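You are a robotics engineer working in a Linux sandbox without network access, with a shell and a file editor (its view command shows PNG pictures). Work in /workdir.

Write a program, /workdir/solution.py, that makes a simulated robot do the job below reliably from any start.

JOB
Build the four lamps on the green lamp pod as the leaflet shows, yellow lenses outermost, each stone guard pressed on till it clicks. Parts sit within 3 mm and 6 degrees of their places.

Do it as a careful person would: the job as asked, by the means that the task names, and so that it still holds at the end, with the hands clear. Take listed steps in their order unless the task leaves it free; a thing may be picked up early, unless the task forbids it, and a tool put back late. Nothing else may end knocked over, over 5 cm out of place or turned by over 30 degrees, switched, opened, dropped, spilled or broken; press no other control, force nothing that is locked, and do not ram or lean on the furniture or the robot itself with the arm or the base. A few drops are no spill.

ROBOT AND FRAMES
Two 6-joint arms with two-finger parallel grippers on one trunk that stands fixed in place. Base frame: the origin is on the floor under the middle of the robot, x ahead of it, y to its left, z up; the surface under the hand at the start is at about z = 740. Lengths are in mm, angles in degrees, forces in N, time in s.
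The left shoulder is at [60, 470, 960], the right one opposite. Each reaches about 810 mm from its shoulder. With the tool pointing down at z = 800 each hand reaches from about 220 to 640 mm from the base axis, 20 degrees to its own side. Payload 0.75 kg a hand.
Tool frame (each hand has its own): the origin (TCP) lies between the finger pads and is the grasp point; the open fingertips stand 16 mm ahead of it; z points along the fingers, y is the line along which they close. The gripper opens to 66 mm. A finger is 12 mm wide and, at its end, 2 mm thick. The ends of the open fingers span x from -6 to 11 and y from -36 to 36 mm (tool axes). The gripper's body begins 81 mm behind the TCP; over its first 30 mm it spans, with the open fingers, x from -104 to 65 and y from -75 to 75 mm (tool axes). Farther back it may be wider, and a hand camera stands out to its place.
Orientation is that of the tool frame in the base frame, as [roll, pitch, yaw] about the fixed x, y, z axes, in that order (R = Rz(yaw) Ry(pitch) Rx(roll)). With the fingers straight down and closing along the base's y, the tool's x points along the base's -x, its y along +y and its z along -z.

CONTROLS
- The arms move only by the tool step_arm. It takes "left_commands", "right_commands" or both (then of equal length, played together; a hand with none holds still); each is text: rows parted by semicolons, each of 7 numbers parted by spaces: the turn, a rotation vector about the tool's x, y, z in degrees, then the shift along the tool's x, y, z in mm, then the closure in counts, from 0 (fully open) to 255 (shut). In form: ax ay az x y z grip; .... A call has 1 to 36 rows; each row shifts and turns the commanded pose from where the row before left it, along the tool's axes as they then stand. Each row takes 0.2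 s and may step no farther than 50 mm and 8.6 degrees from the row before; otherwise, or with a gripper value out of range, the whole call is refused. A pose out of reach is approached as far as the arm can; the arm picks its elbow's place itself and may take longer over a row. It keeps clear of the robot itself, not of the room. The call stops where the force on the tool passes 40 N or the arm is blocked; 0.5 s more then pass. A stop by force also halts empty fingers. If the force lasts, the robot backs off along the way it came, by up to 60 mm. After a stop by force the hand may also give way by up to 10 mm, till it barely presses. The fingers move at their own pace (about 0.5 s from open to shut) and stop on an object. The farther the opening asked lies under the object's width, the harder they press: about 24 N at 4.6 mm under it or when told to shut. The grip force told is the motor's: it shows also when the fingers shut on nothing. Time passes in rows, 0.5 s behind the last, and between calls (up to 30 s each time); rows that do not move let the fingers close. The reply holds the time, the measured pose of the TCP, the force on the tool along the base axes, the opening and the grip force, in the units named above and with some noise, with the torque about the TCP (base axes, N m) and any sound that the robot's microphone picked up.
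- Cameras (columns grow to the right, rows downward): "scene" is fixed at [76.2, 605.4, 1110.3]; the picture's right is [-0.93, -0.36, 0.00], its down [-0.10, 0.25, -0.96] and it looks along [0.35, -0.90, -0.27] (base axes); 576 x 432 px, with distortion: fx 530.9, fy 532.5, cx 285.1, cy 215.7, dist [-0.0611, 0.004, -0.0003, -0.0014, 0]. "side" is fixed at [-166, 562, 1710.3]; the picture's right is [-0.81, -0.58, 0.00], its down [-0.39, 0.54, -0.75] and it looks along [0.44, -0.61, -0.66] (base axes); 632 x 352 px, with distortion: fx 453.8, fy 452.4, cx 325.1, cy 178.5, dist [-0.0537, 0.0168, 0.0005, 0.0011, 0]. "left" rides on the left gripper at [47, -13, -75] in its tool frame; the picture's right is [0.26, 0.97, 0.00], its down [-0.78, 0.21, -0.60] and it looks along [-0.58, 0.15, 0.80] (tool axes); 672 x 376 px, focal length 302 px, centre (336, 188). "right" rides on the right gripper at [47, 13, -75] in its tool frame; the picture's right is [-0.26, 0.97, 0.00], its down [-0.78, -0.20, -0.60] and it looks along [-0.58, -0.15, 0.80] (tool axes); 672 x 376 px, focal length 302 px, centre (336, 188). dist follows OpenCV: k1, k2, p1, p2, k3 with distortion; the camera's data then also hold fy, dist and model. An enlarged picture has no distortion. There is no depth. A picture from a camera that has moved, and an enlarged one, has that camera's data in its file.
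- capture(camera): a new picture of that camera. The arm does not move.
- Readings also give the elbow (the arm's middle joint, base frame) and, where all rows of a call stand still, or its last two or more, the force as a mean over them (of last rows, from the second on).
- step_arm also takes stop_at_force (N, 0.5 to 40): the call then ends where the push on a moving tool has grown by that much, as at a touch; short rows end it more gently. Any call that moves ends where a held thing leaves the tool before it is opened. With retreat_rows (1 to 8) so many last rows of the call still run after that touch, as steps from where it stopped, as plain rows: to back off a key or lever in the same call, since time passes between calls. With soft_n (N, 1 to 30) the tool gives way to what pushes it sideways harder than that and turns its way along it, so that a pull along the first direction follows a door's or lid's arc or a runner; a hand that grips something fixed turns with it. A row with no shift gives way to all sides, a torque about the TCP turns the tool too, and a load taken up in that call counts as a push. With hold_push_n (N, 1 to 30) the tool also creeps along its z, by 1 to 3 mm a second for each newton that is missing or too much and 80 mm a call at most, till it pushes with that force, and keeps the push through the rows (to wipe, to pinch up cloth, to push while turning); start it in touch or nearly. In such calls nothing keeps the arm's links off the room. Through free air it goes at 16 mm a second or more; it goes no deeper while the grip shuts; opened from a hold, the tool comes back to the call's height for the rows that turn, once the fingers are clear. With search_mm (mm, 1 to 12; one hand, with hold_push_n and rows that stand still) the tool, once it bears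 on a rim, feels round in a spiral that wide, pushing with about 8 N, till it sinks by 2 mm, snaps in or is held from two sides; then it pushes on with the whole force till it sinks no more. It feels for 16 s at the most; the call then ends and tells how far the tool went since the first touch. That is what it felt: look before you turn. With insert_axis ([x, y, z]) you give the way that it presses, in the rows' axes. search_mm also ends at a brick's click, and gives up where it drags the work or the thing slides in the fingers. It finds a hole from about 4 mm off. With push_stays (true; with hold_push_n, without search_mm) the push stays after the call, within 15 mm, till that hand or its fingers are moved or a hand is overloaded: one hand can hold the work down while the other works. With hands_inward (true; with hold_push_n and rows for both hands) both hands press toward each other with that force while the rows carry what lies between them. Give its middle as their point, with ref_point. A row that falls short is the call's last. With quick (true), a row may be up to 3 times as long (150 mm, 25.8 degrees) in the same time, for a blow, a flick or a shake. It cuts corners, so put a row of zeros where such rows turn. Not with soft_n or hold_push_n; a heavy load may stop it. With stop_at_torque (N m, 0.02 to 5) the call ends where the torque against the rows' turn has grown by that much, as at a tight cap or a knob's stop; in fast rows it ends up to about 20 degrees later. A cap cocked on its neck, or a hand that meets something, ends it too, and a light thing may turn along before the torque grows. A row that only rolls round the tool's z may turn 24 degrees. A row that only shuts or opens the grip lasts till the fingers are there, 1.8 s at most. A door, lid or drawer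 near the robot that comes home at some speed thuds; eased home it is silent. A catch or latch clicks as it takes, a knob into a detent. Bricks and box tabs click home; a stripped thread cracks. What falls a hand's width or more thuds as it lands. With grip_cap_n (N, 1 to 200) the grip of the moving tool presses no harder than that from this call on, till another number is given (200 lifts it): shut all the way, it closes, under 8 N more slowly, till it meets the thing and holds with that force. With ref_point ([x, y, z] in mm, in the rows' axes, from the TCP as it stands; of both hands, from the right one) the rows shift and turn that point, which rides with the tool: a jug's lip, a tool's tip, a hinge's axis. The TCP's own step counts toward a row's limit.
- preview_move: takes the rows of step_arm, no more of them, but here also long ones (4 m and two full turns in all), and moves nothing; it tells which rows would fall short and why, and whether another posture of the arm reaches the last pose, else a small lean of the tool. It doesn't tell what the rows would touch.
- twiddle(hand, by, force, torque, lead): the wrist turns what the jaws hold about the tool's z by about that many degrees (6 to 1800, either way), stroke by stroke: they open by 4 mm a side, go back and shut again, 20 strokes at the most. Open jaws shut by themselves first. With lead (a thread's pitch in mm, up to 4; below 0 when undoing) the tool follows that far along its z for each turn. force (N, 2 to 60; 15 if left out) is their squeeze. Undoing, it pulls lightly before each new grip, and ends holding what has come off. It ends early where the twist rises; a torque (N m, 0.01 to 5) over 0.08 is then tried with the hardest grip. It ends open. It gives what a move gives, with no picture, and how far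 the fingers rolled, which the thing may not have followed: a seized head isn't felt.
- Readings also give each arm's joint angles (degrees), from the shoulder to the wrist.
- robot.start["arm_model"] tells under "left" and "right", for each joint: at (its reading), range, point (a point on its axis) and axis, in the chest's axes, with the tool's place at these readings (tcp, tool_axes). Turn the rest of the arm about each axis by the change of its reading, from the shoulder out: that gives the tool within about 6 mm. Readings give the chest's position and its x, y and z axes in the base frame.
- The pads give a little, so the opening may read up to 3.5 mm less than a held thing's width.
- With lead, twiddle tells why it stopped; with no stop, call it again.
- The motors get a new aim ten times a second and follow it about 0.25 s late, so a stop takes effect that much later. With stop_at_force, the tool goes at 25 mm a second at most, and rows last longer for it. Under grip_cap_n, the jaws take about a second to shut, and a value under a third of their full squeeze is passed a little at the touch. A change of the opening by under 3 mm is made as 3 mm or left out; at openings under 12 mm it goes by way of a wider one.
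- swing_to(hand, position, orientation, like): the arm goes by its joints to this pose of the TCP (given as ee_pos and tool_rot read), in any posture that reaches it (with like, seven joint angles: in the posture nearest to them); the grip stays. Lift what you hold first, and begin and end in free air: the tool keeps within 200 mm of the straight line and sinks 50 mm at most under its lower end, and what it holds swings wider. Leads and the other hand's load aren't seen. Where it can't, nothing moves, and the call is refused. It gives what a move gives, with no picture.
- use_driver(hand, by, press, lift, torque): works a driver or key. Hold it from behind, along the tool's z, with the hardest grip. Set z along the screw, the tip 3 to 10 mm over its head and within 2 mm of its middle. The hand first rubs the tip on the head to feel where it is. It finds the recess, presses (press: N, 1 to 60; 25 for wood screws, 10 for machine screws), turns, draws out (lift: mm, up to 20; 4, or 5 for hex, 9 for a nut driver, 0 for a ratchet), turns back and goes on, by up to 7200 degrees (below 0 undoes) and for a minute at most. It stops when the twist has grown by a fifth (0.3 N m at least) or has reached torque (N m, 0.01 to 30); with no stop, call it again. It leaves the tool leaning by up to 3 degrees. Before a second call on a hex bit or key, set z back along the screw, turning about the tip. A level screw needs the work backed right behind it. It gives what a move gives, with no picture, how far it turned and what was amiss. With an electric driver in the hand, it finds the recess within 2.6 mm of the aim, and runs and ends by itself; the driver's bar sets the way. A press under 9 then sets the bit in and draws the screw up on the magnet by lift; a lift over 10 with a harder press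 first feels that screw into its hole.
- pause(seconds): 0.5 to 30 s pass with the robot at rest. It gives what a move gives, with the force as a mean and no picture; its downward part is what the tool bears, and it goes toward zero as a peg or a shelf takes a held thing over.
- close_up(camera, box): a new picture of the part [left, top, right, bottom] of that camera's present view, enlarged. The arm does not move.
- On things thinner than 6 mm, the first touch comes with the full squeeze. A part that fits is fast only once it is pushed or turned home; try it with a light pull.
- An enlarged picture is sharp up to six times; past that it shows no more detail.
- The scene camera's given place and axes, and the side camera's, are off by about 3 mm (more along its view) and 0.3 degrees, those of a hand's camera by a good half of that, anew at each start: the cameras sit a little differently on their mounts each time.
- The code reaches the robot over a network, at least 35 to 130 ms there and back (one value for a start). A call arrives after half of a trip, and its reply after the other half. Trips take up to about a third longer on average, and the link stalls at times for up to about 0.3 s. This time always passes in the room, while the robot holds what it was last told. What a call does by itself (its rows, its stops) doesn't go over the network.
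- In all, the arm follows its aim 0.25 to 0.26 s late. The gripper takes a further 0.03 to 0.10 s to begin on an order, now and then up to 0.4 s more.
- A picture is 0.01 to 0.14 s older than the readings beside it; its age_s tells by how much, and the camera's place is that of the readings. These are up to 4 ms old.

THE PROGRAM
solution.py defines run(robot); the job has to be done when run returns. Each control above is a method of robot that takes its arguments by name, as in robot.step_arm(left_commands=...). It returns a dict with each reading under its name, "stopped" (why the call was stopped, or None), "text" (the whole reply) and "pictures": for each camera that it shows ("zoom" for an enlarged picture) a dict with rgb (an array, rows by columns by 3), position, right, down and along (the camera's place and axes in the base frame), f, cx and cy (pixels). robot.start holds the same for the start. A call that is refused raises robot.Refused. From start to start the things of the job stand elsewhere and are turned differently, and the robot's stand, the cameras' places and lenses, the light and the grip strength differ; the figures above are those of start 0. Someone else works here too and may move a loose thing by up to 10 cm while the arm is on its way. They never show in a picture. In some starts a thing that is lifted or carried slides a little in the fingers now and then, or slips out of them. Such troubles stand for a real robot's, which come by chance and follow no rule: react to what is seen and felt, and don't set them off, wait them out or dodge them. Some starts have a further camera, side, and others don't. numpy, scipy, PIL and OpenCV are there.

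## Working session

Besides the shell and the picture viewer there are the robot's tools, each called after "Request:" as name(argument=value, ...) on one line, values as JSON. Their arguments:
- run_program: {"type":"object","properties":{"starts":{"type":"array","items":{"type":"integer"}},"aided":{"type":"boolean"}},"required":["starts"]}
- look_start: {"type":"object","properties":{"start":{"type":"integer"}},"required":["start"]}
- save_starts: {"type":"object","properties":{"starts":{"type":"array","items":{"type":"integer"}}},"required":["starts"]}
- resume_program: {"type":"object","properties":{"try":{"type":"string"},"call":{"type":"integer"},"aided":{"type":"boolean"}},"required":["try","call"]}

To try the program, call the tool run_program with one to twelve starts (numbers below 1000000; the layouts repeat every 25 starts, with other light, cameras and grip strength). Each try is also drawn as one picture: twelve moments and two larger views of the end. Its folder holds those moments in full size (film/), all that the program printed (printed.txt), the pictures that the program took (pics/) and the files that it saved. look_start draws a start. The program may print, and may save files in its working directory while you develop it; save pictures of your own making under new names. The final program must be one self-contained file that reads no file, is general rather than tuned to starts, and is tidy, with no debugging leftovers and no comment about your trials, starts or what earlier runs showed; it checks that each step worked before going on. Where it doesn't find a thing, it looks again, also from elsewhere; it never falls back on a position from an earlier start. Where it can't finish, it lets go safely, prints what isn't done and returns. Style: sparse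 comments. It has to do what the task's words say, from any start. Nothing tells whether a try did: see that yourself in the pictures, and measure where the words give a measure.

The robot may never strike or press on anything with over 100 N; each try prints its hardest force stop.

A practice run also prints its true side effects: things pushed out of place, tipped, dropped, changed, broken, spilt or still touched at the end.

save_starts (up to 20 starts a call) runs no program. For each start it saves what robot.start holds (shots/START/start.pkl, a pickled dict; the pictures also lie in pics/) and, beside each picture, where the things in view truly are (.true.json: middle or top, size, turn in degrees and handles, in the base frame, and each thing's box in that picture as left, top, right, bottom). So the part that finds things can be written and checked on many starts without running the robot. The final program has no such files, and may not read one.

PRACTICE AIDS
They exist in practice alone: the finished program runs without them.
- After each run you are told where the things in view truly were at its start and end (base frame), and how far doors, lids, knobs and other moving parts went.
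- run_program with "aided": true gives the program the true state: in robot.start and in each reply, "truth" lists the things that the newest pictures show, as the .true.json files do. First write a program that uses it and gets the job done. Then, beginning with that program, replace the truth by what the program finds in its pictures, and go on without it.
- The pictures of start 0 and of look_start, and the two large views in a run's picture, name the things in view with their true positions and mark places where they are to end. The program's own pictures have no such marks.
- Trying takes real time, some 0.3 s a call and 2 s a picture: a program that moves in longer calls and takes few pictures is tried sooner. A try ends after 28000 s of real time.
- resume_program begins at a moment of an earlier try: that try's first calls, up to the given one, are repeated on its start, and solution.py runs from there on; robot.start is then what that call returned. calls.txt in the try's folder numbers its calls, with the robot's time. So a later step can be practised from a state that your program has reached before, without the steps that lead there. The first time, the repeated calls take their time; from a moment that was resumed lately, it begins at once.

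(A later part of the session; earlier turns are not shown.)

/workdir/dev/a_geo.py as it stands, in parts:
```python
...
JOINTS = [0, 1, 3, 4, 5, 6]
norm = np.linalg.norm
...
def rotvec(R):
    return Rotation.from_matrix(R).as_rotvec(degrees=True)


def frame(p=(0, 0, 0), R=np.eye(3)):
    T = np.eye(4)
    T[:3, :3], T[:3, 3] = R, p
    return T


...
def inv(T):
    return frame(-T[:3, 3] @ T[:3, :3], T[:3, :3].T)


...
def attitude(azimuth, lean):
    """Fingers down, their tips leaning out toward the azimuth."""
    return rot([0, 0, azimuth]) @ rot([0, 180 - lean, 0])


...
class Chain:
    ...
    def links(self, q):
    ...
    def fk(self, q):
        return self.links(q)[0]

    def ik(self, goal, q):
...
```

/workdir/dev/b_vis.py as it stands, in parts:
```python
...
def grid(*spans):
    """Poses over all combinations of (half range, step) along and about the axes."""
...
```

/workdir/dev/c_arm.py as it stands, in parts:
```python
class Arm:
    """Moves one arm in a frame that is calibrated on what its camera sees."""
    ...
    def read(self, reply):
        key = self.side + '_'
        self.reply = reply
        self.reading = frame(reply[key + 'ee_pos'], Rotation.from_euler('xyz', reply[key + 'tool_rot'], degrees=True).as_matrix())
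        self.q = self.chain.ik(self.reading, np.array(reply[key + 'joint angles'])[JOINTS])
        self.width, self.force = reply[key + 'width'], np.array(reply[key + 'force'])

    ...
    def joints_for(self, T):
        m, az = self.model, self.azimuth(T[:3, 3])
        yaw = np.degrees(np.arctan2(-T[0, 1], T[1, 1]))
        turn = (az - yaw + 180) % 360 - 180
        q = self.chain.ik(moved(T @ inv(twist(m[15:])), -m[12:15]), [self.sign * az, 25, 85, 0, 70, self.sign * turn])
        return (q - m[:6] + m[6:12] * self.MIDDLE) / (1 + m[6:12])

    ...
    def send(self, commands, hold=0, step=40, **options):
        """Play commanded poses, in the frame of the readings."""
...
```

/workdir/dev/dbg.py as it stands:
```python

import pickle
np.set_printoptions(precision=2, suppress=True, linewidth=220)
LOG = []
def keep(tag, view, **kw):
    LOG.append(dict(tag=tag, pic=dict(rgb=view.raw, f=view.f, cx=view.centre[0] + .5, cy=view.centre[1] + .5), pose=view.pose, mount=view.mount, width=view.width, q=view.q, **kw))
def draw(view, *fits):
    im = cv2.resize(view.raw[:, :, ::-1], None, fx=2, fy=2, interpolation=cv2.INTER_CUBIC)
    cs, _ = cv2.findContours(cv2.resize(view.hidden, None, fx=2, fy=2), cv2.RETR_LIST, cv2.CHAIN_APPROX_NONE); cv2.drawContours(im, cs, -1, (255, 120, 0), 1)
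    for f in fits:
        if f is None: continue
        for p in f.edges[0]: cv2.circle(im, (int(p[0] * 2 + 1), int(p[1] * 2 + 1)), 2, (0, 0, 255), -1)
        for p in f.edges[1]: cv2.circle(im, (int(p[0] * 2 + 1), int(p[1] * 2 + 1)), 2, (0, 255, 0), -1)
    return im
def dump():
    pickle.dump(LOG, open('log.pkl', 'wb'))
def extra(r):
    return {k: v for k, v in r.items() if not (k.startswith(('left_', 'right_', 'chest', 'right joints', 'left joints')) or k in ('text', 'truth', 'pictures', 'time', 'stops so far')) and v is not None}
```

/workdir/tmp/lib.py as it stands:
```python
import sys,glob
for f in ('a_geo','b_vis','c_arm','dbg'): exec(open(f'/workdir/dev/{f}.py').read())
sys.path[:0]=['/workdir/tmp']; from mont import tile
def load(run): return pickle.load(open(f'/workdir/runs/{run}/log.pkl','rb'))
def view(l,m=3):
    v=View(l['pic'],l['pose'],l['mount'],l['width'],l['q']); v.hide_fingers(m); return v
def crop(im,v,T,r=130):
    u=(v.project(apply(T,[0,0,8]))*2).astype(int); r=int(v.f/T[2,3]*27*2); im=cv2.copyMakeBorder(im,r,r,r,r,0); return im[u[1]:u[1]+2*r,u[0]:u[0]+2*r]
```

View /workdir/tmp/a.png

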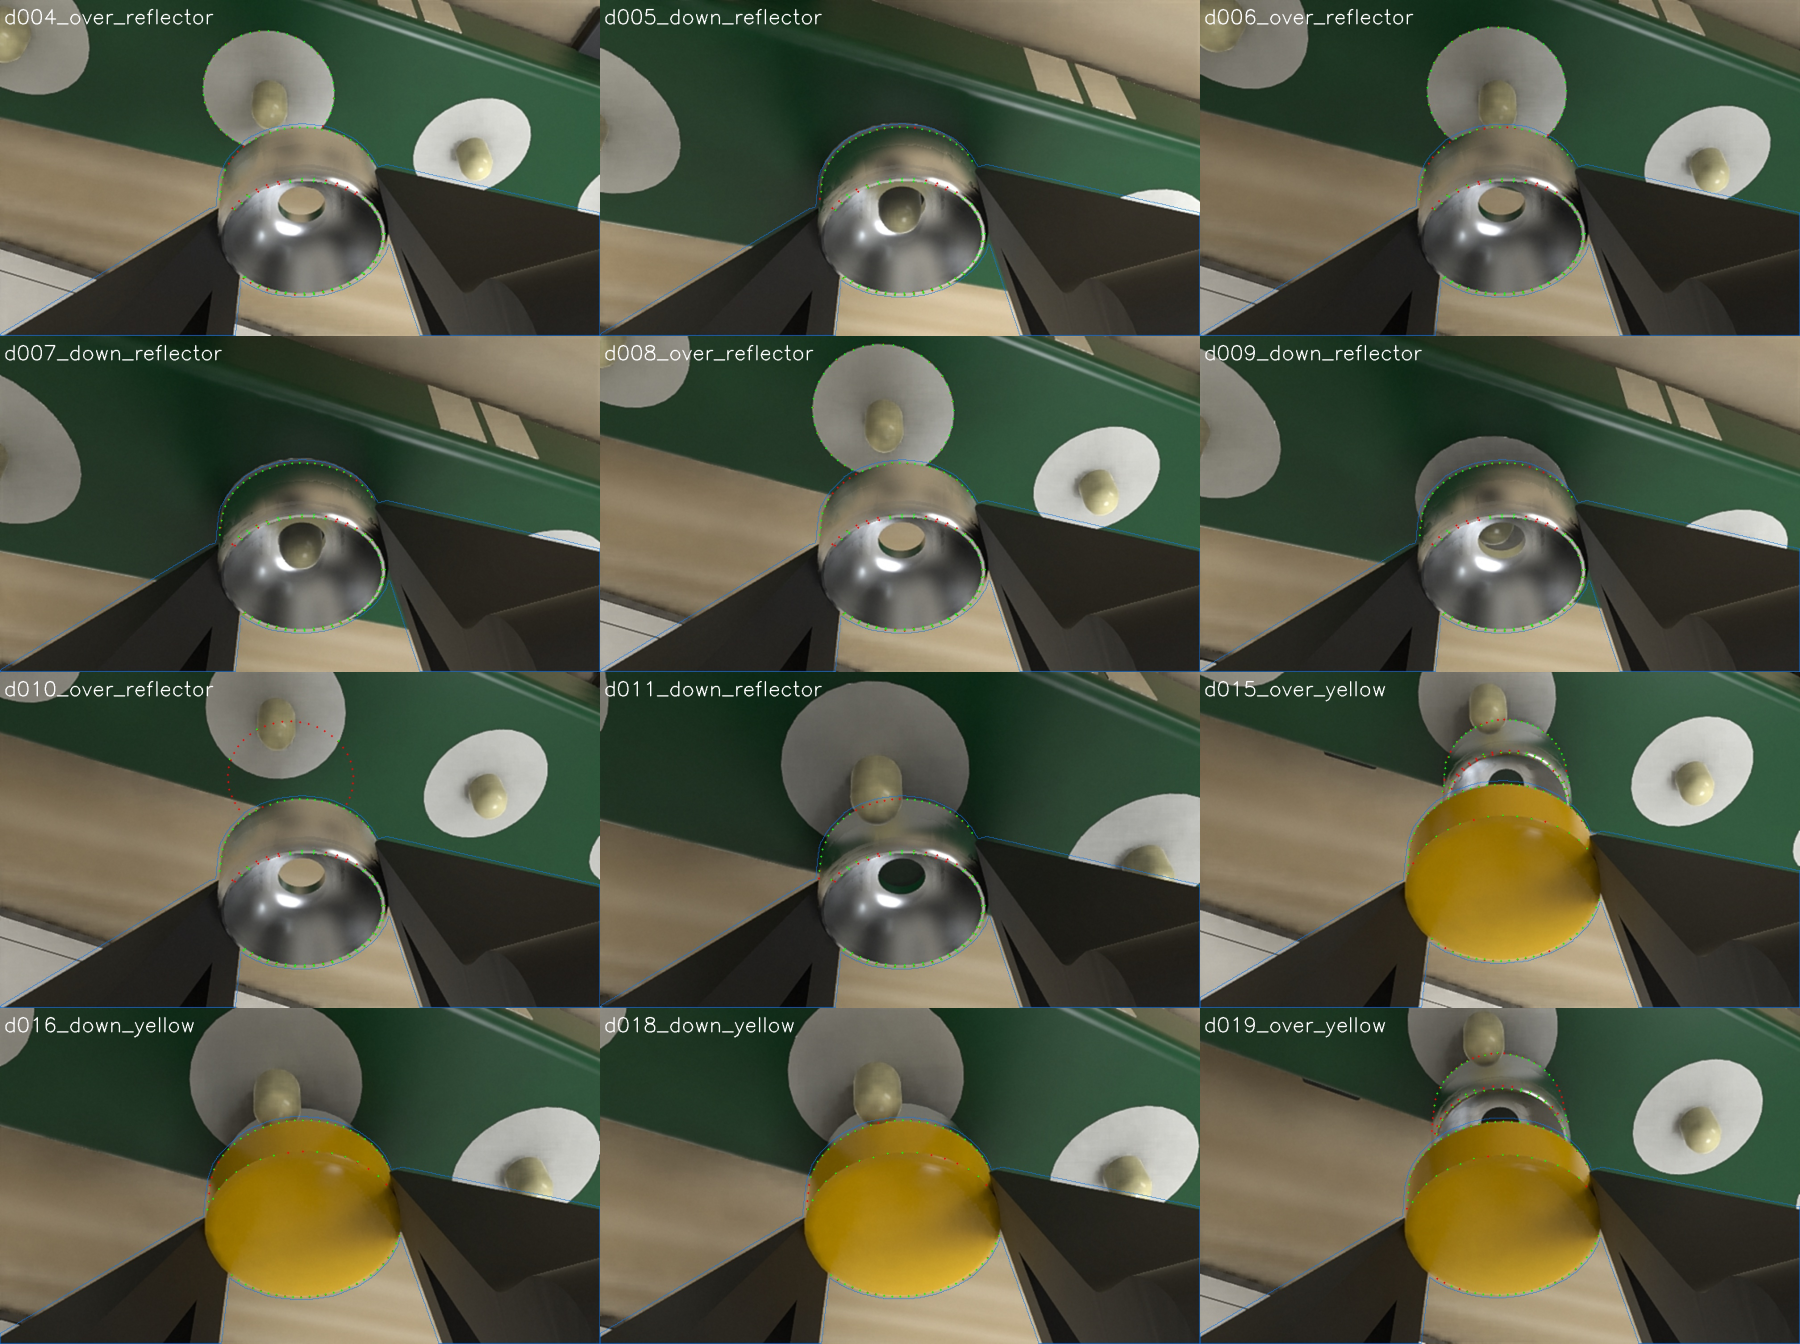

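```bash
cd /workdir; cat tmp/plot.py; cat > dev/e4.py <<'E'
def run(robot):
    R = Arm(robot, 'right'); L = Arm(robot, 'left'); D = []
    try:
        L.send([frame([250, 420, 900], attitude(0, 0))])
        T = frame([500, -190, 830], attitude(32, 15)); R.send([T], hold=3); q0 = R.chain.ik(T, R.q)
        for j, st in ((0, .1), (1, .15), (2, .12), (3, .1), (4, .1)):
            q = q0.copy(); R.send([R.chain.fk(q)], hold=2)
            for d in [1] * 12 + [-1] * 24 + [1] * 14:
                q[j] += d * st; R.send([R.chain.fk(q)], hold=1); D.append((j, q - q0, R.q - q0, np.array(R.reply['right_joint angles'])[JOINTS] - q0, R.reply['time'], R.force))
        LOG.append(dict(D=D))
    finally:
        dump()
E
cat dev/a_geo.py dev/b_vis.py dev/c_arm.py dev/dbg.py dev/e4.py > solution.py
```

```text
import numpy as np,cv2
def scatter(panels,cols=3,w=520,h=400,fn='tmp/a.png'):
    rows=(len(panels)+cols-1)//cols; im=np.full((rows*h,cols*w,3),255,np.uint8)
    C=[(0,0,220),(220,0,0),(0,150,0),(0,0,0),(200,0,200),(0,150,200)]
    for i,(title,series,lim) in enumerate(panels):
        ox,oy=i%cols*w,i//cols*h
        if lim is None:
            a=np.vstack([np.c_[s[0],s[1]] for s in series]); lim=(a[:,0].min()-1e-3,a[:,0].max()+1e-3,a[:,1].min()-1e-3,a[:,1].max()+1e-3)
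        P=lambda x,y:(int(ox+40+(x-lim[0])/(lim[1]-lim[0])*(w-50)),int(oy+h-25-(y-lim[2])/(lim[3]-lim[2])*(h-45)))
        for k,(lo,hi) in enumerate((lim[:2],lim[2:])):
            st=10**np.floor(np.log10((hi-lo)/2.5)); st*=5 if (hi-lo)/st>16 else 2 if (hi-lo)/st>9 else 1
            for v in np.arange(np.ceil(lo/st),hi/st+1e-9)*st:
                a,b=(P(v,lim[2]),P(v,lim[3])) if k==0 else (P(lim[0],v),P(lim[1],v))
                cv2.line(im,a,b,(150,150,150) if abs(v)<1e-9 else (225,225,225)); cv2.putText(im,'%g'%round(v,4),(a[0]-10,a[1]+14) if k==0 else (ox+2,a[1]+4),0,.38,(0,0,0))
        for k,s in enumerate(series):
            pts=[P(x,y) for x,y in zip(s[0],s[1]) if lim[0]<=x<=lim[1] and lim[2]<=y<=lim[3]]
            for p in pts: cv2.circle(im,p,2,C[k%6],-1)
            if len(s)>2: cv2.polylines(im,[np.array(pts)],False,C[k%6],1)
        cv2.putText(im,title,(ox+50,oy+14),0,.5,(0,0,0))
    cv2.imwrite(fn,im)
```

Request:
run_program(starts=[4], aided=true)

```text
start 4: the program ran to its end; ended at 251 s after 257 calls; force stops 0; side effects: none; picture: runs/012_start4/film.png
truly, at the start (base frame, mm): reflector middle [382.0, 39.0, 746.0], turned 91.0 degrees; yellow lamp lens middle [503.0, -363.0, 746.0], turned 85.0 degrees; reflector middle [336.0, -185.0, 746.0], turned 91.0 degrees; white lamp lens middle [254.0, -165.0, 746.0], turned -104.0 degrees; reflector middle [313.0, 82.0, 746.0], turned -53.0 degrees; white lamp lens middle [351.0, -41.0, 746.0], turned -151.0 degrees; reflector middle [357.0, -390.0, 746.0], turned -179.0 degrees; yellow lamp lens middle [436.0, -6.0, 746.0], turned 171.0 degrees; stone guard middle [406.0, -134.0, 750.0], turned -66.0 degrees; stone guard middle [374.0, -303.0, 750.0],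 turned -12.0 degrees; stone guard middle [436.0, -224.0, 750.0], turned 84.0 degrees; stone guard middle [300.0, -413.0, 750.0], turned -94.0 degrees; red terminal middle [417.0, 145.0, 767.0], turned -90.0 degrees; black terminal middle [463.0, 145.0, 767.0], turned -90.0 degrees; lamp pod middle [515.0, -160.0, 755.0], turned -90.0 degrees; terminal board middle [462.0, 145.0, 746.0], turned -90.0 degrees
truly, at the end (base frame, mm): reflector middle [382.0, 39.0, 746.0], turned 91.0 degrees; yellow lamp lens middle [503.0, -363.0, 746.0], turned 85.0 degrees; reflector middle [336.0, -185.0, 746.0], turned 91.0 degrees; white lamp lens middle [254.0, -165.0, 746.0], turned -104.0 degrees; reflector middle [313.0, 82.0, 746.0], turned -53.0 degrees; white lamp lens middle [351.0, -41.0, 746.0], turned -151.0 degrees; reflector middle [357.0, -390.0, 746.0], turned -179.0 degrees; yellow lamp lens middle [436.0, -6.0, 746.0], turned 171.0 degrees; stone guard middle [406.0, -134.0, 750.0], turned -66.0 degrees; stone guard middle [374.0, -303.0, 750.0], turned -12.0 degrees; stone guard middle [436.0, -224.0, 750.0], turned 84.0 degrees; stone guard middle [300.0, -413.0, 750.0], turned -94.0 degrees; lamp pod middle [515.0, -160.0, 755.0], turned -90.0 degrees; cell strap middle [325.0, 340.0, 749.0], turned -90.0 degrees; green cell middle [405.0, 407.0, 759.0], turned -90.0 degrees; green cell middle [405.0, 453.0, 759.0], turned -90.0 degrees
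```

```bash
cd /workdir; cat > tmp/pl.py <<'E'
import numpy as np,cv2
COL=[(0,0,255),(0,160,0),(255,0,0),(0,170,220),(200,0,200),(120,120,0),(0,0,0),(150,150,150)]
def lines(panels,cols=2,W=880,H=400,out='/workdir/tmp/a.png'):
    rows=(len(panels)+cols-1)//cols; im=np.full((rows*H,cols*W,3),255,np.uint8)
    for k,(title,series) in enumerate(panels):
        ox,oy=k%cols*W,k//cols*H; S=[(np.arange(len(s)),np.asarray(s,float)) if not isinstance(s,tuple) else (np.asarray(s[0],float),np.asarray(s[1],float)) for s in series]
        x0=min(s[0].min() for s in S);x1=max(s[0].max() for s in S);y0=min(s[1].min() for s in S);y1=max(s[1].max() for s in S)+1e-9
        P=lambda x,y:(int(ox+55+(x-x0)/(x1-x0+1e-9)*(W-70)),int(oy+H-25-(y-y0)/(y1-y0)*(H-50)))
        def ticks(a,b):
            s=10**np.floor(np.log10((b-a)/3+1e-9)); s*=1 if (b-a)/s<9 else 2 if (b-a)/s<18 else 5; return np.arange(np.ceil(a/s)*s,b,s)
        for y in ticks(y0,y1): cv2.line(im,P(x0,y),P(x1,y),(225,)*3); cv2.putText(im,'%.3g'%round(y,6),(ox+3,P(x0,y)[1]+4),0,.42,(0,0,0))
        for x in ticks(x0,x1): cv2.line(im,P(x,y0),P(x,y1),(235,)*3); cv2.putText(im,'%.3g'%round(x,6),(P(x,y0)[0]-8,oy+H-8),0,.42,(0,0,0))
        for i,(x,y) in enumerate(S):
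            p=np.array([P(a,b) for a,b in zip(x,y)]); cv2.polylines(im,[p],False,COL[i%8],1,cv2.LINE_AA)
            for a in p: cv2.circle(im,tuple(map(int,a)),2,COL[i%8],-1)
        cv2.putText(im,title,(ox+60,oy+17),0,.55,(0,0,0),1)
    cv2.imwrite(out,im)
E
cat > tmp/j1.py <<'E'
exec(open('tmp/lib.py').read()); from pl import lines
D=load('012_start4')[0]['D']; P=[]
for j in range(5):
    d=[x for x in D if x[0]==j]; Q=np.array([x[2] for x in d]); C=np.array([x[1] for x in d]); Q2=Q-Q[0]; Q2[:,j]=Q[:,j]
    P.append(('joint %d (red0 green1 blue2 yellow3 magenta4 teal5 black cmd)'%j,[*Q2.T,C[:,j]]))
print(np.diff([x[4] for x in D[:10]]))
lines(P)
E
python tmp/j1.py
```

```text
[0.9 1.  0.9 1.  1.  0.9 1.  0.9 1. ]
```

View /workdir/tmp/a.png

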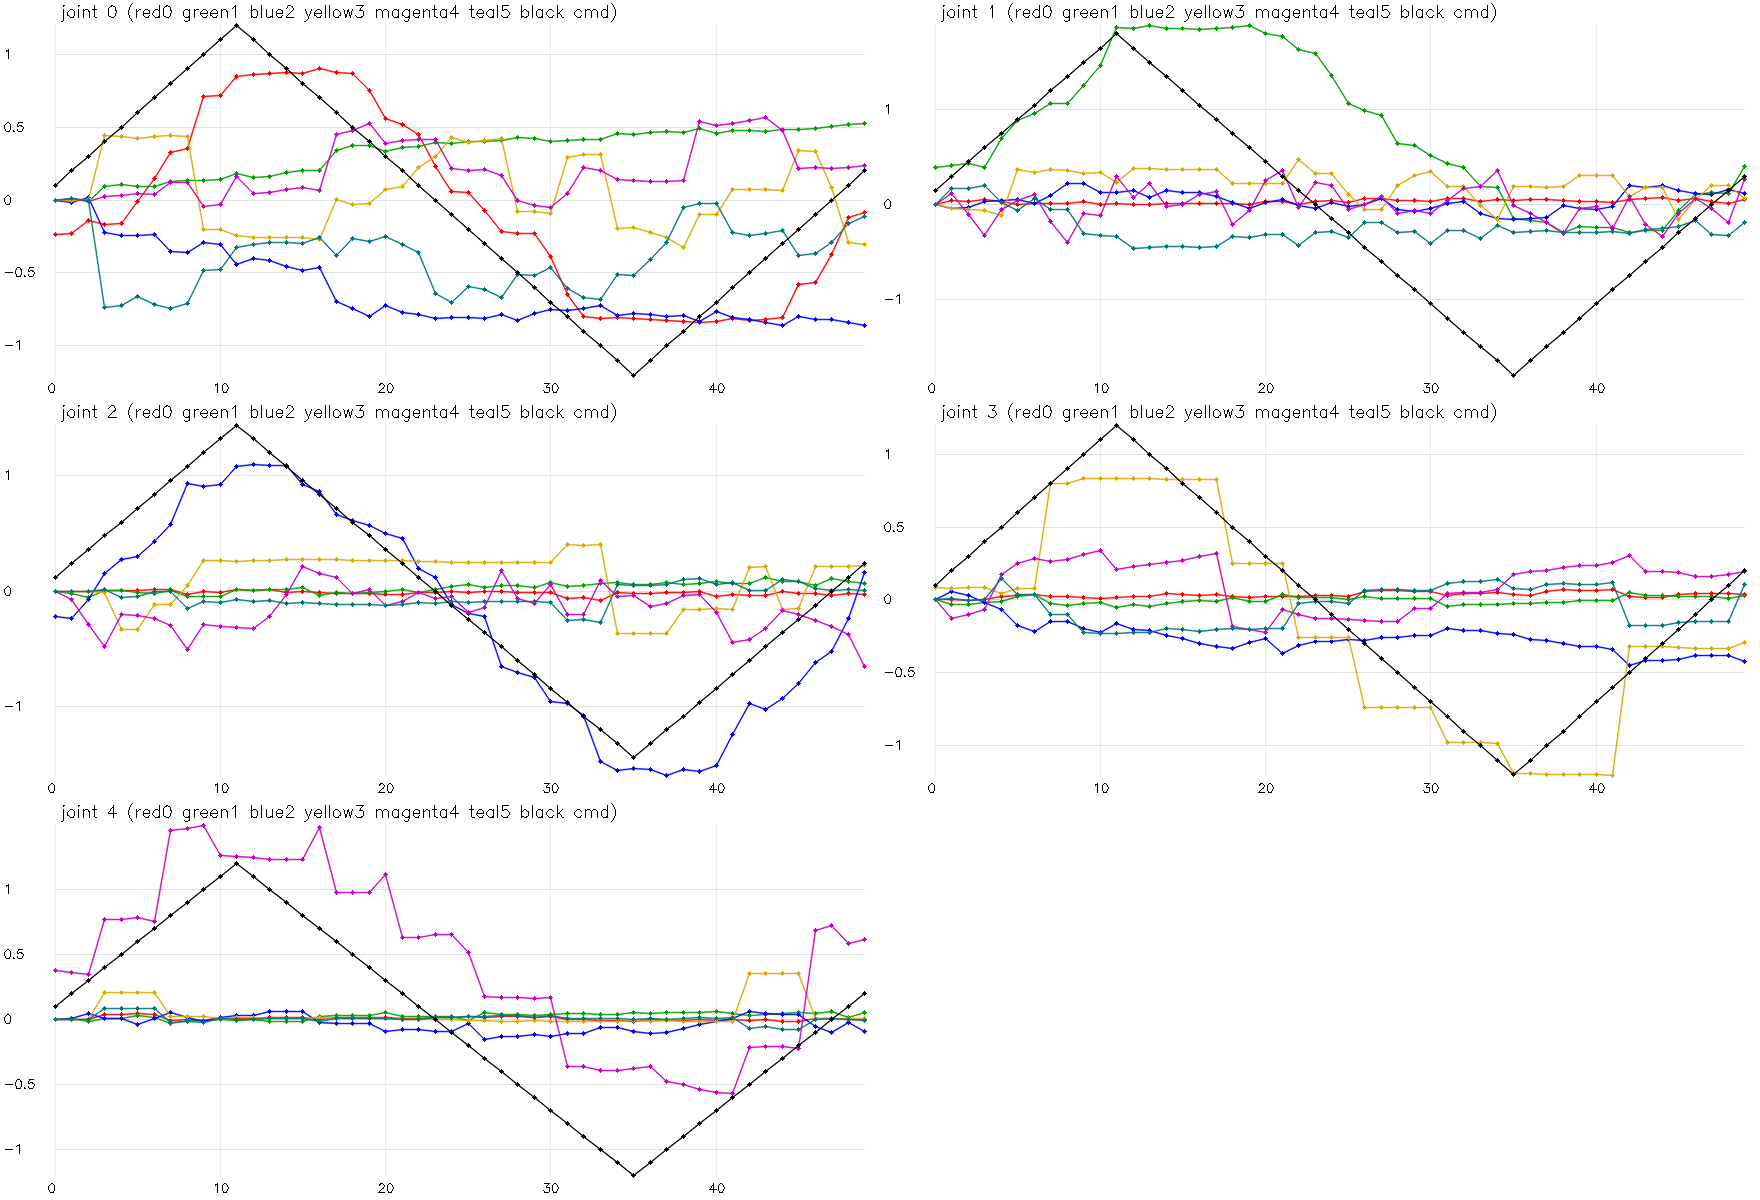

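```bash
cd /workdir; cat > tmp/j2.py <<'E'
exec(open('tmp/lib.py').read()); from pl import lines
class Rb: pass
rb=Rb(); rb.start=pickle.load(open('shots/4/start.pkl','rb')); A=Arm(rb,'right'); print(rb.start['right_tool_rot'])
D=load('012_start4')[0]['D']; T=frame([500,-190,830],attitude(32,15)); q0=A.chain.ik(T,A.joints_for(T))
Rc=np.array([A.chain.fk(q0+d[1])[:3,:3] for d in D]); C=np.array([d[1] for d in D]); Q=np.array([d[2] for d in D])
Tt,ax,pt=A.chain.links(q0); Ji=np.linalg.inv(np.vstack([np.radians(np.cross(ax,Tt[:3,3]-pt)).T,ax.T]))[:,3:]
def u(v): return v/norm(v,axis=-1,keepdims=True)
def two(R,a,b,n):
    p=u(np.round(R[:,:,a],n)); s=np.round(R[:,:,b],n); s=u(s-p*(s*p).sum(1,keepdims=True)); o=np.zeros_like(R); o[:,:,a]=p; o[:,:,b]=s; c=3-a-b; o[:,:,c]=np.cross(o[:,:,(c+1)%3],o[:,:,(c+2)%3]); return o
H={'none':lambda R:R,'zy':lambda R:two(R,2,1,2),'zx':lambda R:two(R,2,0,2),'xy':lambda R:two(R,0,1,2),'yz':lambda R:two(R,1,2,2),'xz':lambda R:two(R,0,2,2),'mat':lambda R:Rotation.from_matrix(np.round(R,2)).as_matrix(),
'quat':lambda R:Rotation.from_quat(np.round(Rotation.from_matrix(R).as_quat(),2)).as_matrix(),'rv':lambda R:Rotation.from_rotvec(np.round(Rotation.from_matrix(R).as_rotvec(),2)).as_matrix(),
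'eul.01':lambda R:Rotation.from_euler('xyz',np.round(Rotation.from_matrix(R).as_euler('xyz'),2)).as_matrix(),'eul1':lambda R:Rotation.from_euler('xyz',np.round(Rotation.from_matrix(R).as_euler('xyz',degrees=True)),degrees=True).as_matrix()}
G=grid((0,1),(0,1),(0,1),(.56,.07),(.56,.07),(.56,.07))[:,:3,:3]
E=(Q-C)[:,3:5]
for k,h in H.items():
    best=[]
    for g in G[::(1 if k in('zy','zx') else 3 if k!='none' else 9999)]:
        R=g@Rc; e=Rotation.from_matrix(h(R)@R.transpose(0,2,1)).as_rotvec(degrees=True)@Ji.T; r=E-e[:,3:5]; best.append((np.diff(r,axis=0).std(0).sum(),r.std(0),rotvec(g)))
    print(k,min(best,key=lambda b:b[0]))
E
time python tmp/j2.py
```

```text
[-179.7, -0.8, -179.8]
none (np.float64(0.33052273009978805), array([0.21, 0.2 ]), array([-0.56, -0.56, -0.56]))
zy (np.float64(0.5878452817418536), array([0.32, 0.33]), array([0.56, 0.28, 0.21]))
zx (np.float64(0.5875531740575832), array([0.32, 0.33]), array([0.56, 0.28, 0.21]))
xy (np.float64(0.49376384417079644), array([0.26, 0.27]), array([ 0.35,  0.14, -0.35]))
yz (np.float64(0.48213255523401044), array([0.24, 0.32]), array([0.  , 0.35, 0.42]))
xz (np.float64(0.572200125760573), array([0.3 , 0.27]), array([-0.42,  0.35, -0.42]))
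mat (np.float64(0.42883502064732537), array([0.24, 0.24]), array([-0.35, -0.28, -0.28]))
quat (np.float64(0.6899362398910232), array([0.44, 0.45]), array([ 0.56, -0.42,  0.14]))
rv (np.float64(0.5351856943410223), array([0.28, 0.3 ]), array([-0.56, -0.28, -0.07]))
eul.01 (np.float64(0.5011685401940856), array([0.24, 0.27]), array([-0.28, -0.07,  0.28]))
eul1 (np.float64(0.6081857313008103), array([0.25, 0.42]), array([ 0.14, -0.21, -0.07]))
real	0m10.319s
user	0m10.446s
sys	0m0.048s
```

```bash
cd /workdir; ls; ls dev tmp runs; cat dev/a_geo.py; cat dev/b_vis.py
```

```text
dev
pics
runs
shots
solution.py
start0
tmp
dev:
a_geo.py
arm1.py
b_vis.py
base0.py
c_arm.py
dbg.py
e0.py
e1.py
e2.py
e3.py
e4.py
kin.py

runs:
002_start1
004_start2
005_start4
006_start4
006_start8
007_start4
007_start8
008_start29
008_start33
009_start4
010_start4
011_start4
012_start4

tmp:
a.png
b.png
f1.pkl
f1.py
f2.py
f3.py
j1.py
j2.py
k1.py
lay.png
lay.py
lay2.py
lib.py
m.py
m_scene.png
m_side.png
mont.py
pl.py
plot.py
s1.py
t1.py
t2.py
t3.py
t4.py
t5.py
t6.py
t7.py
t8.py
t9.py
v1.py
v2.py
import cv2
import numpy as np
from scipy.optimize import least_squares
from scipy.spatial.transform import Rotation

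UP = np.array([0., 0., 1.])
TABLE = 740.
POD_TOP = TABLE + 20
SOCKETS = np.array([-81., -27., 27., 81.])
JOINTS = [0, 1, 3, 4, 5, 6]
norm = np.linalg.norm


def rot(v):
    return cv2.Rodrigues(np.radians(np.asarray(v, float)))[0]


def rotvec(R):
    return Rotation.from_matrix(R).as_rotvec(degrees=True)


def frame(p=(0, 0, 0), R=np.eye(3)):
    T = np.eye(4)
    T[:3, :3], T[:3, 3] = R, p
    return T


def twist(d):
    return frame(d[:3], rot(d[3:]))


def untwist(T):
    return np.r_[T[:3, 3], rotvec(T[:3, :3])]


def inv(T):
    return frame(-T[:3, 3] @ T[:3, :3], T[:3, :3].T)


def apply(T, X):
    return np.asarray(X) @ T[:3, :3].T + T[:3, 3]


def moved(T, d):
    return frame(T[:3, 3] + d, T[:3, :3])


def attitude(azimuth, lean):
    """Fingers down, their tips leaning out toward the azimuth."""
    return rot([0, 0, azimuth]) @ rot([0, 180 - lean, 0])


def tilt(T):
    return np.degrees(np.arccos(np.clip(T[2, 2], -1, 1)))


def ring(r, h, n=48):
    a = np.linspace(0, 2 * np.pi, n, endpoint=False)
    return np.c_[r * np.cos(a), r * np.sin(a), np.full(n, float(h))]


class Chain:
    def __init__(self, model, chest):
        self.at = np.array(model['at'])[JOINTS]
        self.range = np.array(model['range'])[JOINTS]
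        self.points = np.array(model['point'])[JOINTS] + chest
        axes = np.array(model['axis'])[JOINTS]
        self.axes = axes / norm(axes, axis=1)[:, None]
        self.tool = frame(np.array(model['tcp']) + chest, Rotation.from_matrix(np.array(model['tool_axes']).T).as_matrix())

    def links(self, q):
        T, axes, points = np.eye(4), [], []
        for a, p, d in zip(self.axes, self.points, q - self.at):
            axes.append(T[:3, :3] @ a)
            points.append(apply(T, p))
            R = rot(a * d)
            T = T @ frame(p - R @ p, R)
        return T @ self.tool, np.array(axes), np.array(points)

    def fk(self, q):
        return self.links(q)[0]

    def ik(self, goal, q):
        q = np.array(q, float)
        for _ in range(40):
            T, axes, points = self.links(q)
            jac = np.vstack([np.radians(np.cross(axes, T[:3, 3] - points)).T, axes.T])
            error = np.r_[goal[:3, 3] - T[:3, 3], rotvec(goal[:3, :3] @ T[:3, :3].T)]
            step = np.linalg.solve(jac.T @ jac + 1e-4 * np.eye(6), jac.T @ error)
            size = abs(step).max()
            q += step * min(1, 20 / max(size, 1e-9))
            if size < 1e-3:
                break
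        return q


# Colour weights whose sum falls across an edge from inside to outside; ANY takes either sense.
GAMMA = 2.2
ANY = (0, 0, 0)
DARK = (-.4, -.4, -.4)
LIGHT = (.4, .4, .4)
RED = (1, 0, 0)
BLUE = (0, 0, 1)
AMBER = (.6, .2, -1)


class Shape:
    """A body of revolution: its convex profile and further circles that show as edges."""

    def __init__(self, profile, contrast, circles, clear_up_to=99):
        self.contrast, self.circles, self.clear_up_to = contrast, circles, clear_up_to
        self.radius = max(r for r, h in profile)
        self.height = max(h for r, h in profile)
        self.cloud = np.vstack([ring(r, h, 64) for r, h in profile])

    def outline(self, T):
        cam = apply(T, self.cloud)
        flat = (cam[:, :2] / cam[:, 2:] * 1000).astype(np.float32)
        hull = cv2.convexHull(flat, returnPoints=False).ravel()
        hull = np.r_[hull, hull[0]]
        length = np.r_[0, np.cumsum(norm(np.diff(flat[hull], axis=0), axis=1))]
        at = np.linspace(0, length[-1], 72, endpoint=False)
        X = np.column_stack([np.interp(at, length, self.cloud[hull, i]) for i in range(3)])
        clear = X[:, 2] < self.clear_up_to
        parts = [(X[clear], (np.roll(X, -1, 0) - np.roll(X, 1, 0))[clear], self.contrast)]
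        eye = inv(T)[:3, 3]
        for r, h, near_only, contrast in self.circles:
            X = ring(r, h)
            if near_only:
                X = X[X[:, :2] @ eye[:2] > r * r + .25 * r * norm(eye[:2])]
            parts.append((X, np.cross(X, UP) * np.sign(eye[2] - h), contrast))
        return parts


class Flat:
    """Fixed edges, each as points, directions and contrast."""

    def __init__(self, parts):
        self.parts = parts

    def outline(self, T):
        return self.parts


def discs(offsets):
    X = ring(15, 0)
    return Flat([(X + [0, y, 0], np.cross(X, UP), RED) for y in offsets])


def finger_edges(width, side):
    """The tip's corners and the directions of the two edges that run back from them."""
    y = side * width / 2
    return (np.array([8.35, y + side * 2.6, 15.7]), np.array([.207, side * .414, -1]),
            np.array([8.35, y, 15.7]), np.array([-1.3, y, 15.8]), np.array([-.356, side * .097, -1]))


def finger_outline(width):
    parts = []
    for side in (-1, 1):
        outer, along_outer, near, far, along_far = finger_edges(width, side)
        for start, span, n, sense in ((outer, along_outer * 30, 24, 1), (far, along_far * 45, 24, -1), (near, far - near, 8, -1)):
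            k = np.linspace(.15, .85, n)[:, None]
            parts.append((start + k * span, np.tile(span * sense * side, (n, 1)), DARK))
    return Flat(parts)


def finger_cloud(width, side, length=62):
    outer, along_outer, near, far, along_far = finger_edges(width, side)
    inner = np.array([.207, side * .097, -1])
    back = np.array([-.356, side * .414, -1])
    return np.array([outer, near, far, outer + length * along_outer, near + length * inner,
                     far + length * along_far, far + length * back])


POD = discs(SOCKETS)
SOCKET = discs([0])
LENS = [(17.45, 0)] + [(r, 12 - 3 * (r / 17.45) ** 2) for r in (17.45, 15, 12, 8, 2)]
SHAPES = {
    'reflector': Shape([(14.5, 0), (14.95, .5), (14.95, 12.3), (14.3, 13)], ANY, [(14.3, 13, False, BLUE), (13.8, 13, False, DARK)], 11.5),
    'yellow': Shape(LENS, AMBER, [(17.45, 9, True, ANY)]),
    'white': Shape(LENS, ANY, [(17.45, 9, True, BLUE)]),
    'guard': Shape([(20.4, 0), (20.85, .5), (20.85, 20.5), (20.4, 21)], DARK, [(15, 21, False, ANY)]),
}


class Fit:
    def __init__(self, view, local, cover, seen, cov, edges):
        self.local, self.cover, self.seen, self.cov, self.edges = local, cover, seen, cov, edges
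        self.world = view.pose @ local
        self.p = self.world[:3, 3]


class View:
    """One picture of a hand camera, with the camera's pose and what the fingers hide."""

    def __init__(self, picture, pose, mount, width, q):
        self.pose, self.mount, self.width, self.q = pose, mount, width, q
        self.f = picture['f']
        self.centre = np.array([picture['cx'], picture['cy']]) - .5
        self.raw = picture['rgb']
        self.light = cv2.GaussianBlur((self.raw.astype(np.float32) / 255) ** GAMMA, (0, 0), .8)
        self.rgb = 255 * self.light ** (1 / GAMMA)
        self.size = np.array(self.raw.shape[1::-1])
        self.noise = 1.5 + 2 * np.median(norm(self.rgb[2:] - self.rgb[:-2], axis=2))
        self.hidden = np.zeros(self.raw.shape[:2], np.uint8)

    def hide(self, cloud, margin):
        hull = cv2.convexHull(np.clip(self.project(cloud), -5000, 5000).astype(np.int32))
        cv2.fillConvexPoly(self.hidden, hull, 1)
        cv2.polylines(self.hidden, [hull], True, 1, 2 * margin)

    def hide_fingers(self, margin=3):
        for side in (-1, 1):
            self.hide(apply(inv(self.mount), finger_cloud(self.width, side)), margin)

    def project(self, cam):
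        return cam[..., :2] / np.maximum(cam[..., 2:], 1) * self.f + self.centre

    def pixel(self, X):
        return self.project(apply(inv(self.pose), X))

    def ground(self, uv, z):
        uv = np.asarray(uv, float)
        rays = np.concatenate([(uv - self.centre) / self.f, np.ones_like(uv[..., :1])], -1) @ self.pose[:3, :3].T
        return self.pose[:3, 3] + rays * (z - self.pose[2, 3]) / np.minimum(rays[..., 2:], -.05)

    def visible(self, uv):
        inside = ((uv > 3) & (uv < self.size - 4)).all(-1)
        at = np.clip(uv, 0, self.size - 1).astype(int)
        return inside & (self.hidden[at[..., 1], at[..., 0]] == 0)

    def sample(self, uv, linear=False):
        uv = uv.astype(np.float32)
        return cv2.remap(self.light if linear else self.rgb, uv[..., 0], uv[..., 1], cv2.INTER_LINEAR, borderMode=cv2.BORDER_REPLICATE)

    def sharpen(self, uv, normal):
        """Edge points moved to where the light, which blurs linearly, changes most."""
        s = np.arange(-2, 2.1, .5)
        for _ in range(2):
            line = uv[:, None] + s[:, None] * normal[:, None]
            drop = self.sample(line - .5 * normal[:, None], True) - self.sample(line + .5 * normal[:, None], True)
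            drop = (drop * drop[:, 3:6].sum(1, keepdims=True)).sum(2)
            w = np.maximum(drop - .4 * drop.max(1, keepdims=True), 1e-12)
            uv = uv + normal * np.clip(w @ s / w.sum(1), -.6, .6)[:, None]
        return uv

    def strength(self, uv, normal, contrast, reach=1.):
        drop = self.sample(uv - reach * normal) - self.sample(uv + reach * normal)
        return np.where(contrast.any(-1), (drop * contrast).sum(-1), .7 * norm(drop, axis=-1))

    def outline(self, model, T):
        parts = model.outline(T)
        X = np.vstack([p[0] for p in parts])
        along = np.vstack([p[1] for p in parts])
        contrast = np.vstack([np.tile(p[2], (len(p[0]), 1)) for p in parts]).astype(np.float32)
        uv = self.project(apply(T, X))
        d = self.project(apply(T, X + .01 * along)) - uv
        return X, uv, np.c_[d[:, 1], -d[:, 0]] / (norm(d, axis=1)[:, None] + 1e-9), contrast

    def search(self, model, T, steps):
        """The best supported of the poses T @ step."""
        X, _, normal, contrast = self.outline(model, T)
        poses = T @ steps
        uv = self.project(X @ poses[:, :3, :3].transpose(0, 2, 1) + poses[:, None, :3, 3])
        edge = np.maximum(self.strength(uv, normal, contrast, 2.), 0)
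        score = np.where(self.visible(uv), edge / (edge + 3 * self.noise), .3)
        return poses[score.mean(1).argmax()]

    def fit(self, model, prior, sigma, start=None, ranges=(6, 4, 2.5, 2)):
        """Pull the model's outline onto the edges. Poses are in the camera's frame; sigma is in the body's."""
        T = prior if start is None else start
        weight = np.diag(np.asarray(sigma, float) ** -2)
        for reach in ranges:
            X, uv, normal, contrast = self.outline(model, T)
            shown = self.visible(uv)
            s = np.arange(-reach - 1.5, reach + 1.6, .5)
            line = uv[:, None] + s[:, None] * normal[:, None]
            edge = self.strength(line, normal[:, None], contrast[:, None]) * self.visible(line)
            peak = (edge[:, 1:-1] >= edge[:, :-2]) & (edge[:, 1:-1] > edge[:, 2:]) & (edge[:, :-2] * edge[:, 2:] > 0)
            merit = np.sqrt(np.maximum(edge[:, 1:-1], 0)) * peak * np.exp(-.5 * (s[1:-1] / reach) ** 2)
            i, rows = merit.argmax(1) + 1, np.arange(len(X))
            b = edge[rows, i]
            found = shown & (merit.max(1) > 0) & (b > self.noise)
            target = self.sharpen(line[rows, i], normal)
            X, normal, target, trust = X[found], normal[found], target[found], (b / (b + 2 * self.noise))[found]

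            def gaps(pose):
                return ((self.project(apply(pose, X)) - target) * normal).sum(1)

            for scale in (reach, reach / 2, reach / 4):
                gap = gaps(T)
                jac = np.column_stack([(gaps(T @ twist(d)) - gap) / .01 for d in .01 * np.eye(6)])
                w = trust / (1 + (gap / scale) ** 2) ** 2
                cov = np.linalg.inv(jac.T * w @ jac + weight)
                T = T @ twist(-cov @ (jac.T * w @ gap + weight @ untwist(inv(prior) @ T)))
        good = abs(gaps(T)) < 1
        return Fit(self, T, good.sum() / max(shown.sum(), 1), shown.mean(), cov, (uv[shown], target[good]))


def grid(*spans):
    """Poses over all combinations of (half range, step) along and about the axes."""
    axes = [np.arange(-round(r / s), round(r / s) + 1) * s for r, s in spans] + [[0]] * (6 - len(spans))
    d = np.stack(np.meshgrid(*axes), -1).reshape(-1, 6)
    steps = np.tile(np.eye(4), (len(d), 1, 1))
    steps[:, :3, :3] = Rotation.from_rotvec(d[:, 3:], degrees=True).as_matrix()
    steps[:, :3, 3] = d[:, :3]
    return steps


def find_pod(view):
    """The pose of a green thing on the table with four light discs in a row, or None."""
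    r, g, b = view.rgb.transpose(2, 0, 1)
    green = ((g > 1.25 * r + 3) & (g > 1.05 * b)).astype(np.uint8)
    contours, tree = cv2.findContours(green, cv2.RETR_CCOMP, cv2.CHAIN_APPROX_NONE)
    holes = {}
    for contour, node in zip(contours, tree[0] if contours else []):
        if node[3] >= 0 and len(contour) > 16:
            X = view.ground(contour[:, 0], POD_TOP)[:, :2].astype(np.float32)
            centre, sides, _ = cv2.minAreaRect(X)
            if 21 < min(sides) and max(sides) < 44:
                holes.setdefault(node[3], []).append(centre)
    best = None
    for centres in holes.values():
        if len(centres) != 4:
            continue
        centres = np.array(centres)
        middle = centres.mean(0)
        axis = np.linalg.svd(centres - middle)[2][0]
        axis *= np.sign(axis[1])
        along = np.sort((centres - middle) @ axis)
        scale = along @ SOCKETS / (SOCKETS @ SOCKETS)
        if not .8 < scale < 1.25 or abs(along / scale - SOCKETS).max() > 6:
            continue
        prior = inv(view.pose) @ frame([*middle, POD_TOP], rot([0, 0, np.degrees(np.arctan2(-axis[0], axis[1]))]))
        prior[:3, 3] /= scale
        fit = view.fit(POD, prior, [20, 20, 20, 5, 5, 5], ranges=(5, 4, 3, 2, 2))
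        if fit.cover > .7 and tilt(fit.world) < 15 and (best is None or fit.p[0] < best.p[0]):
            best = fit
    return best
```

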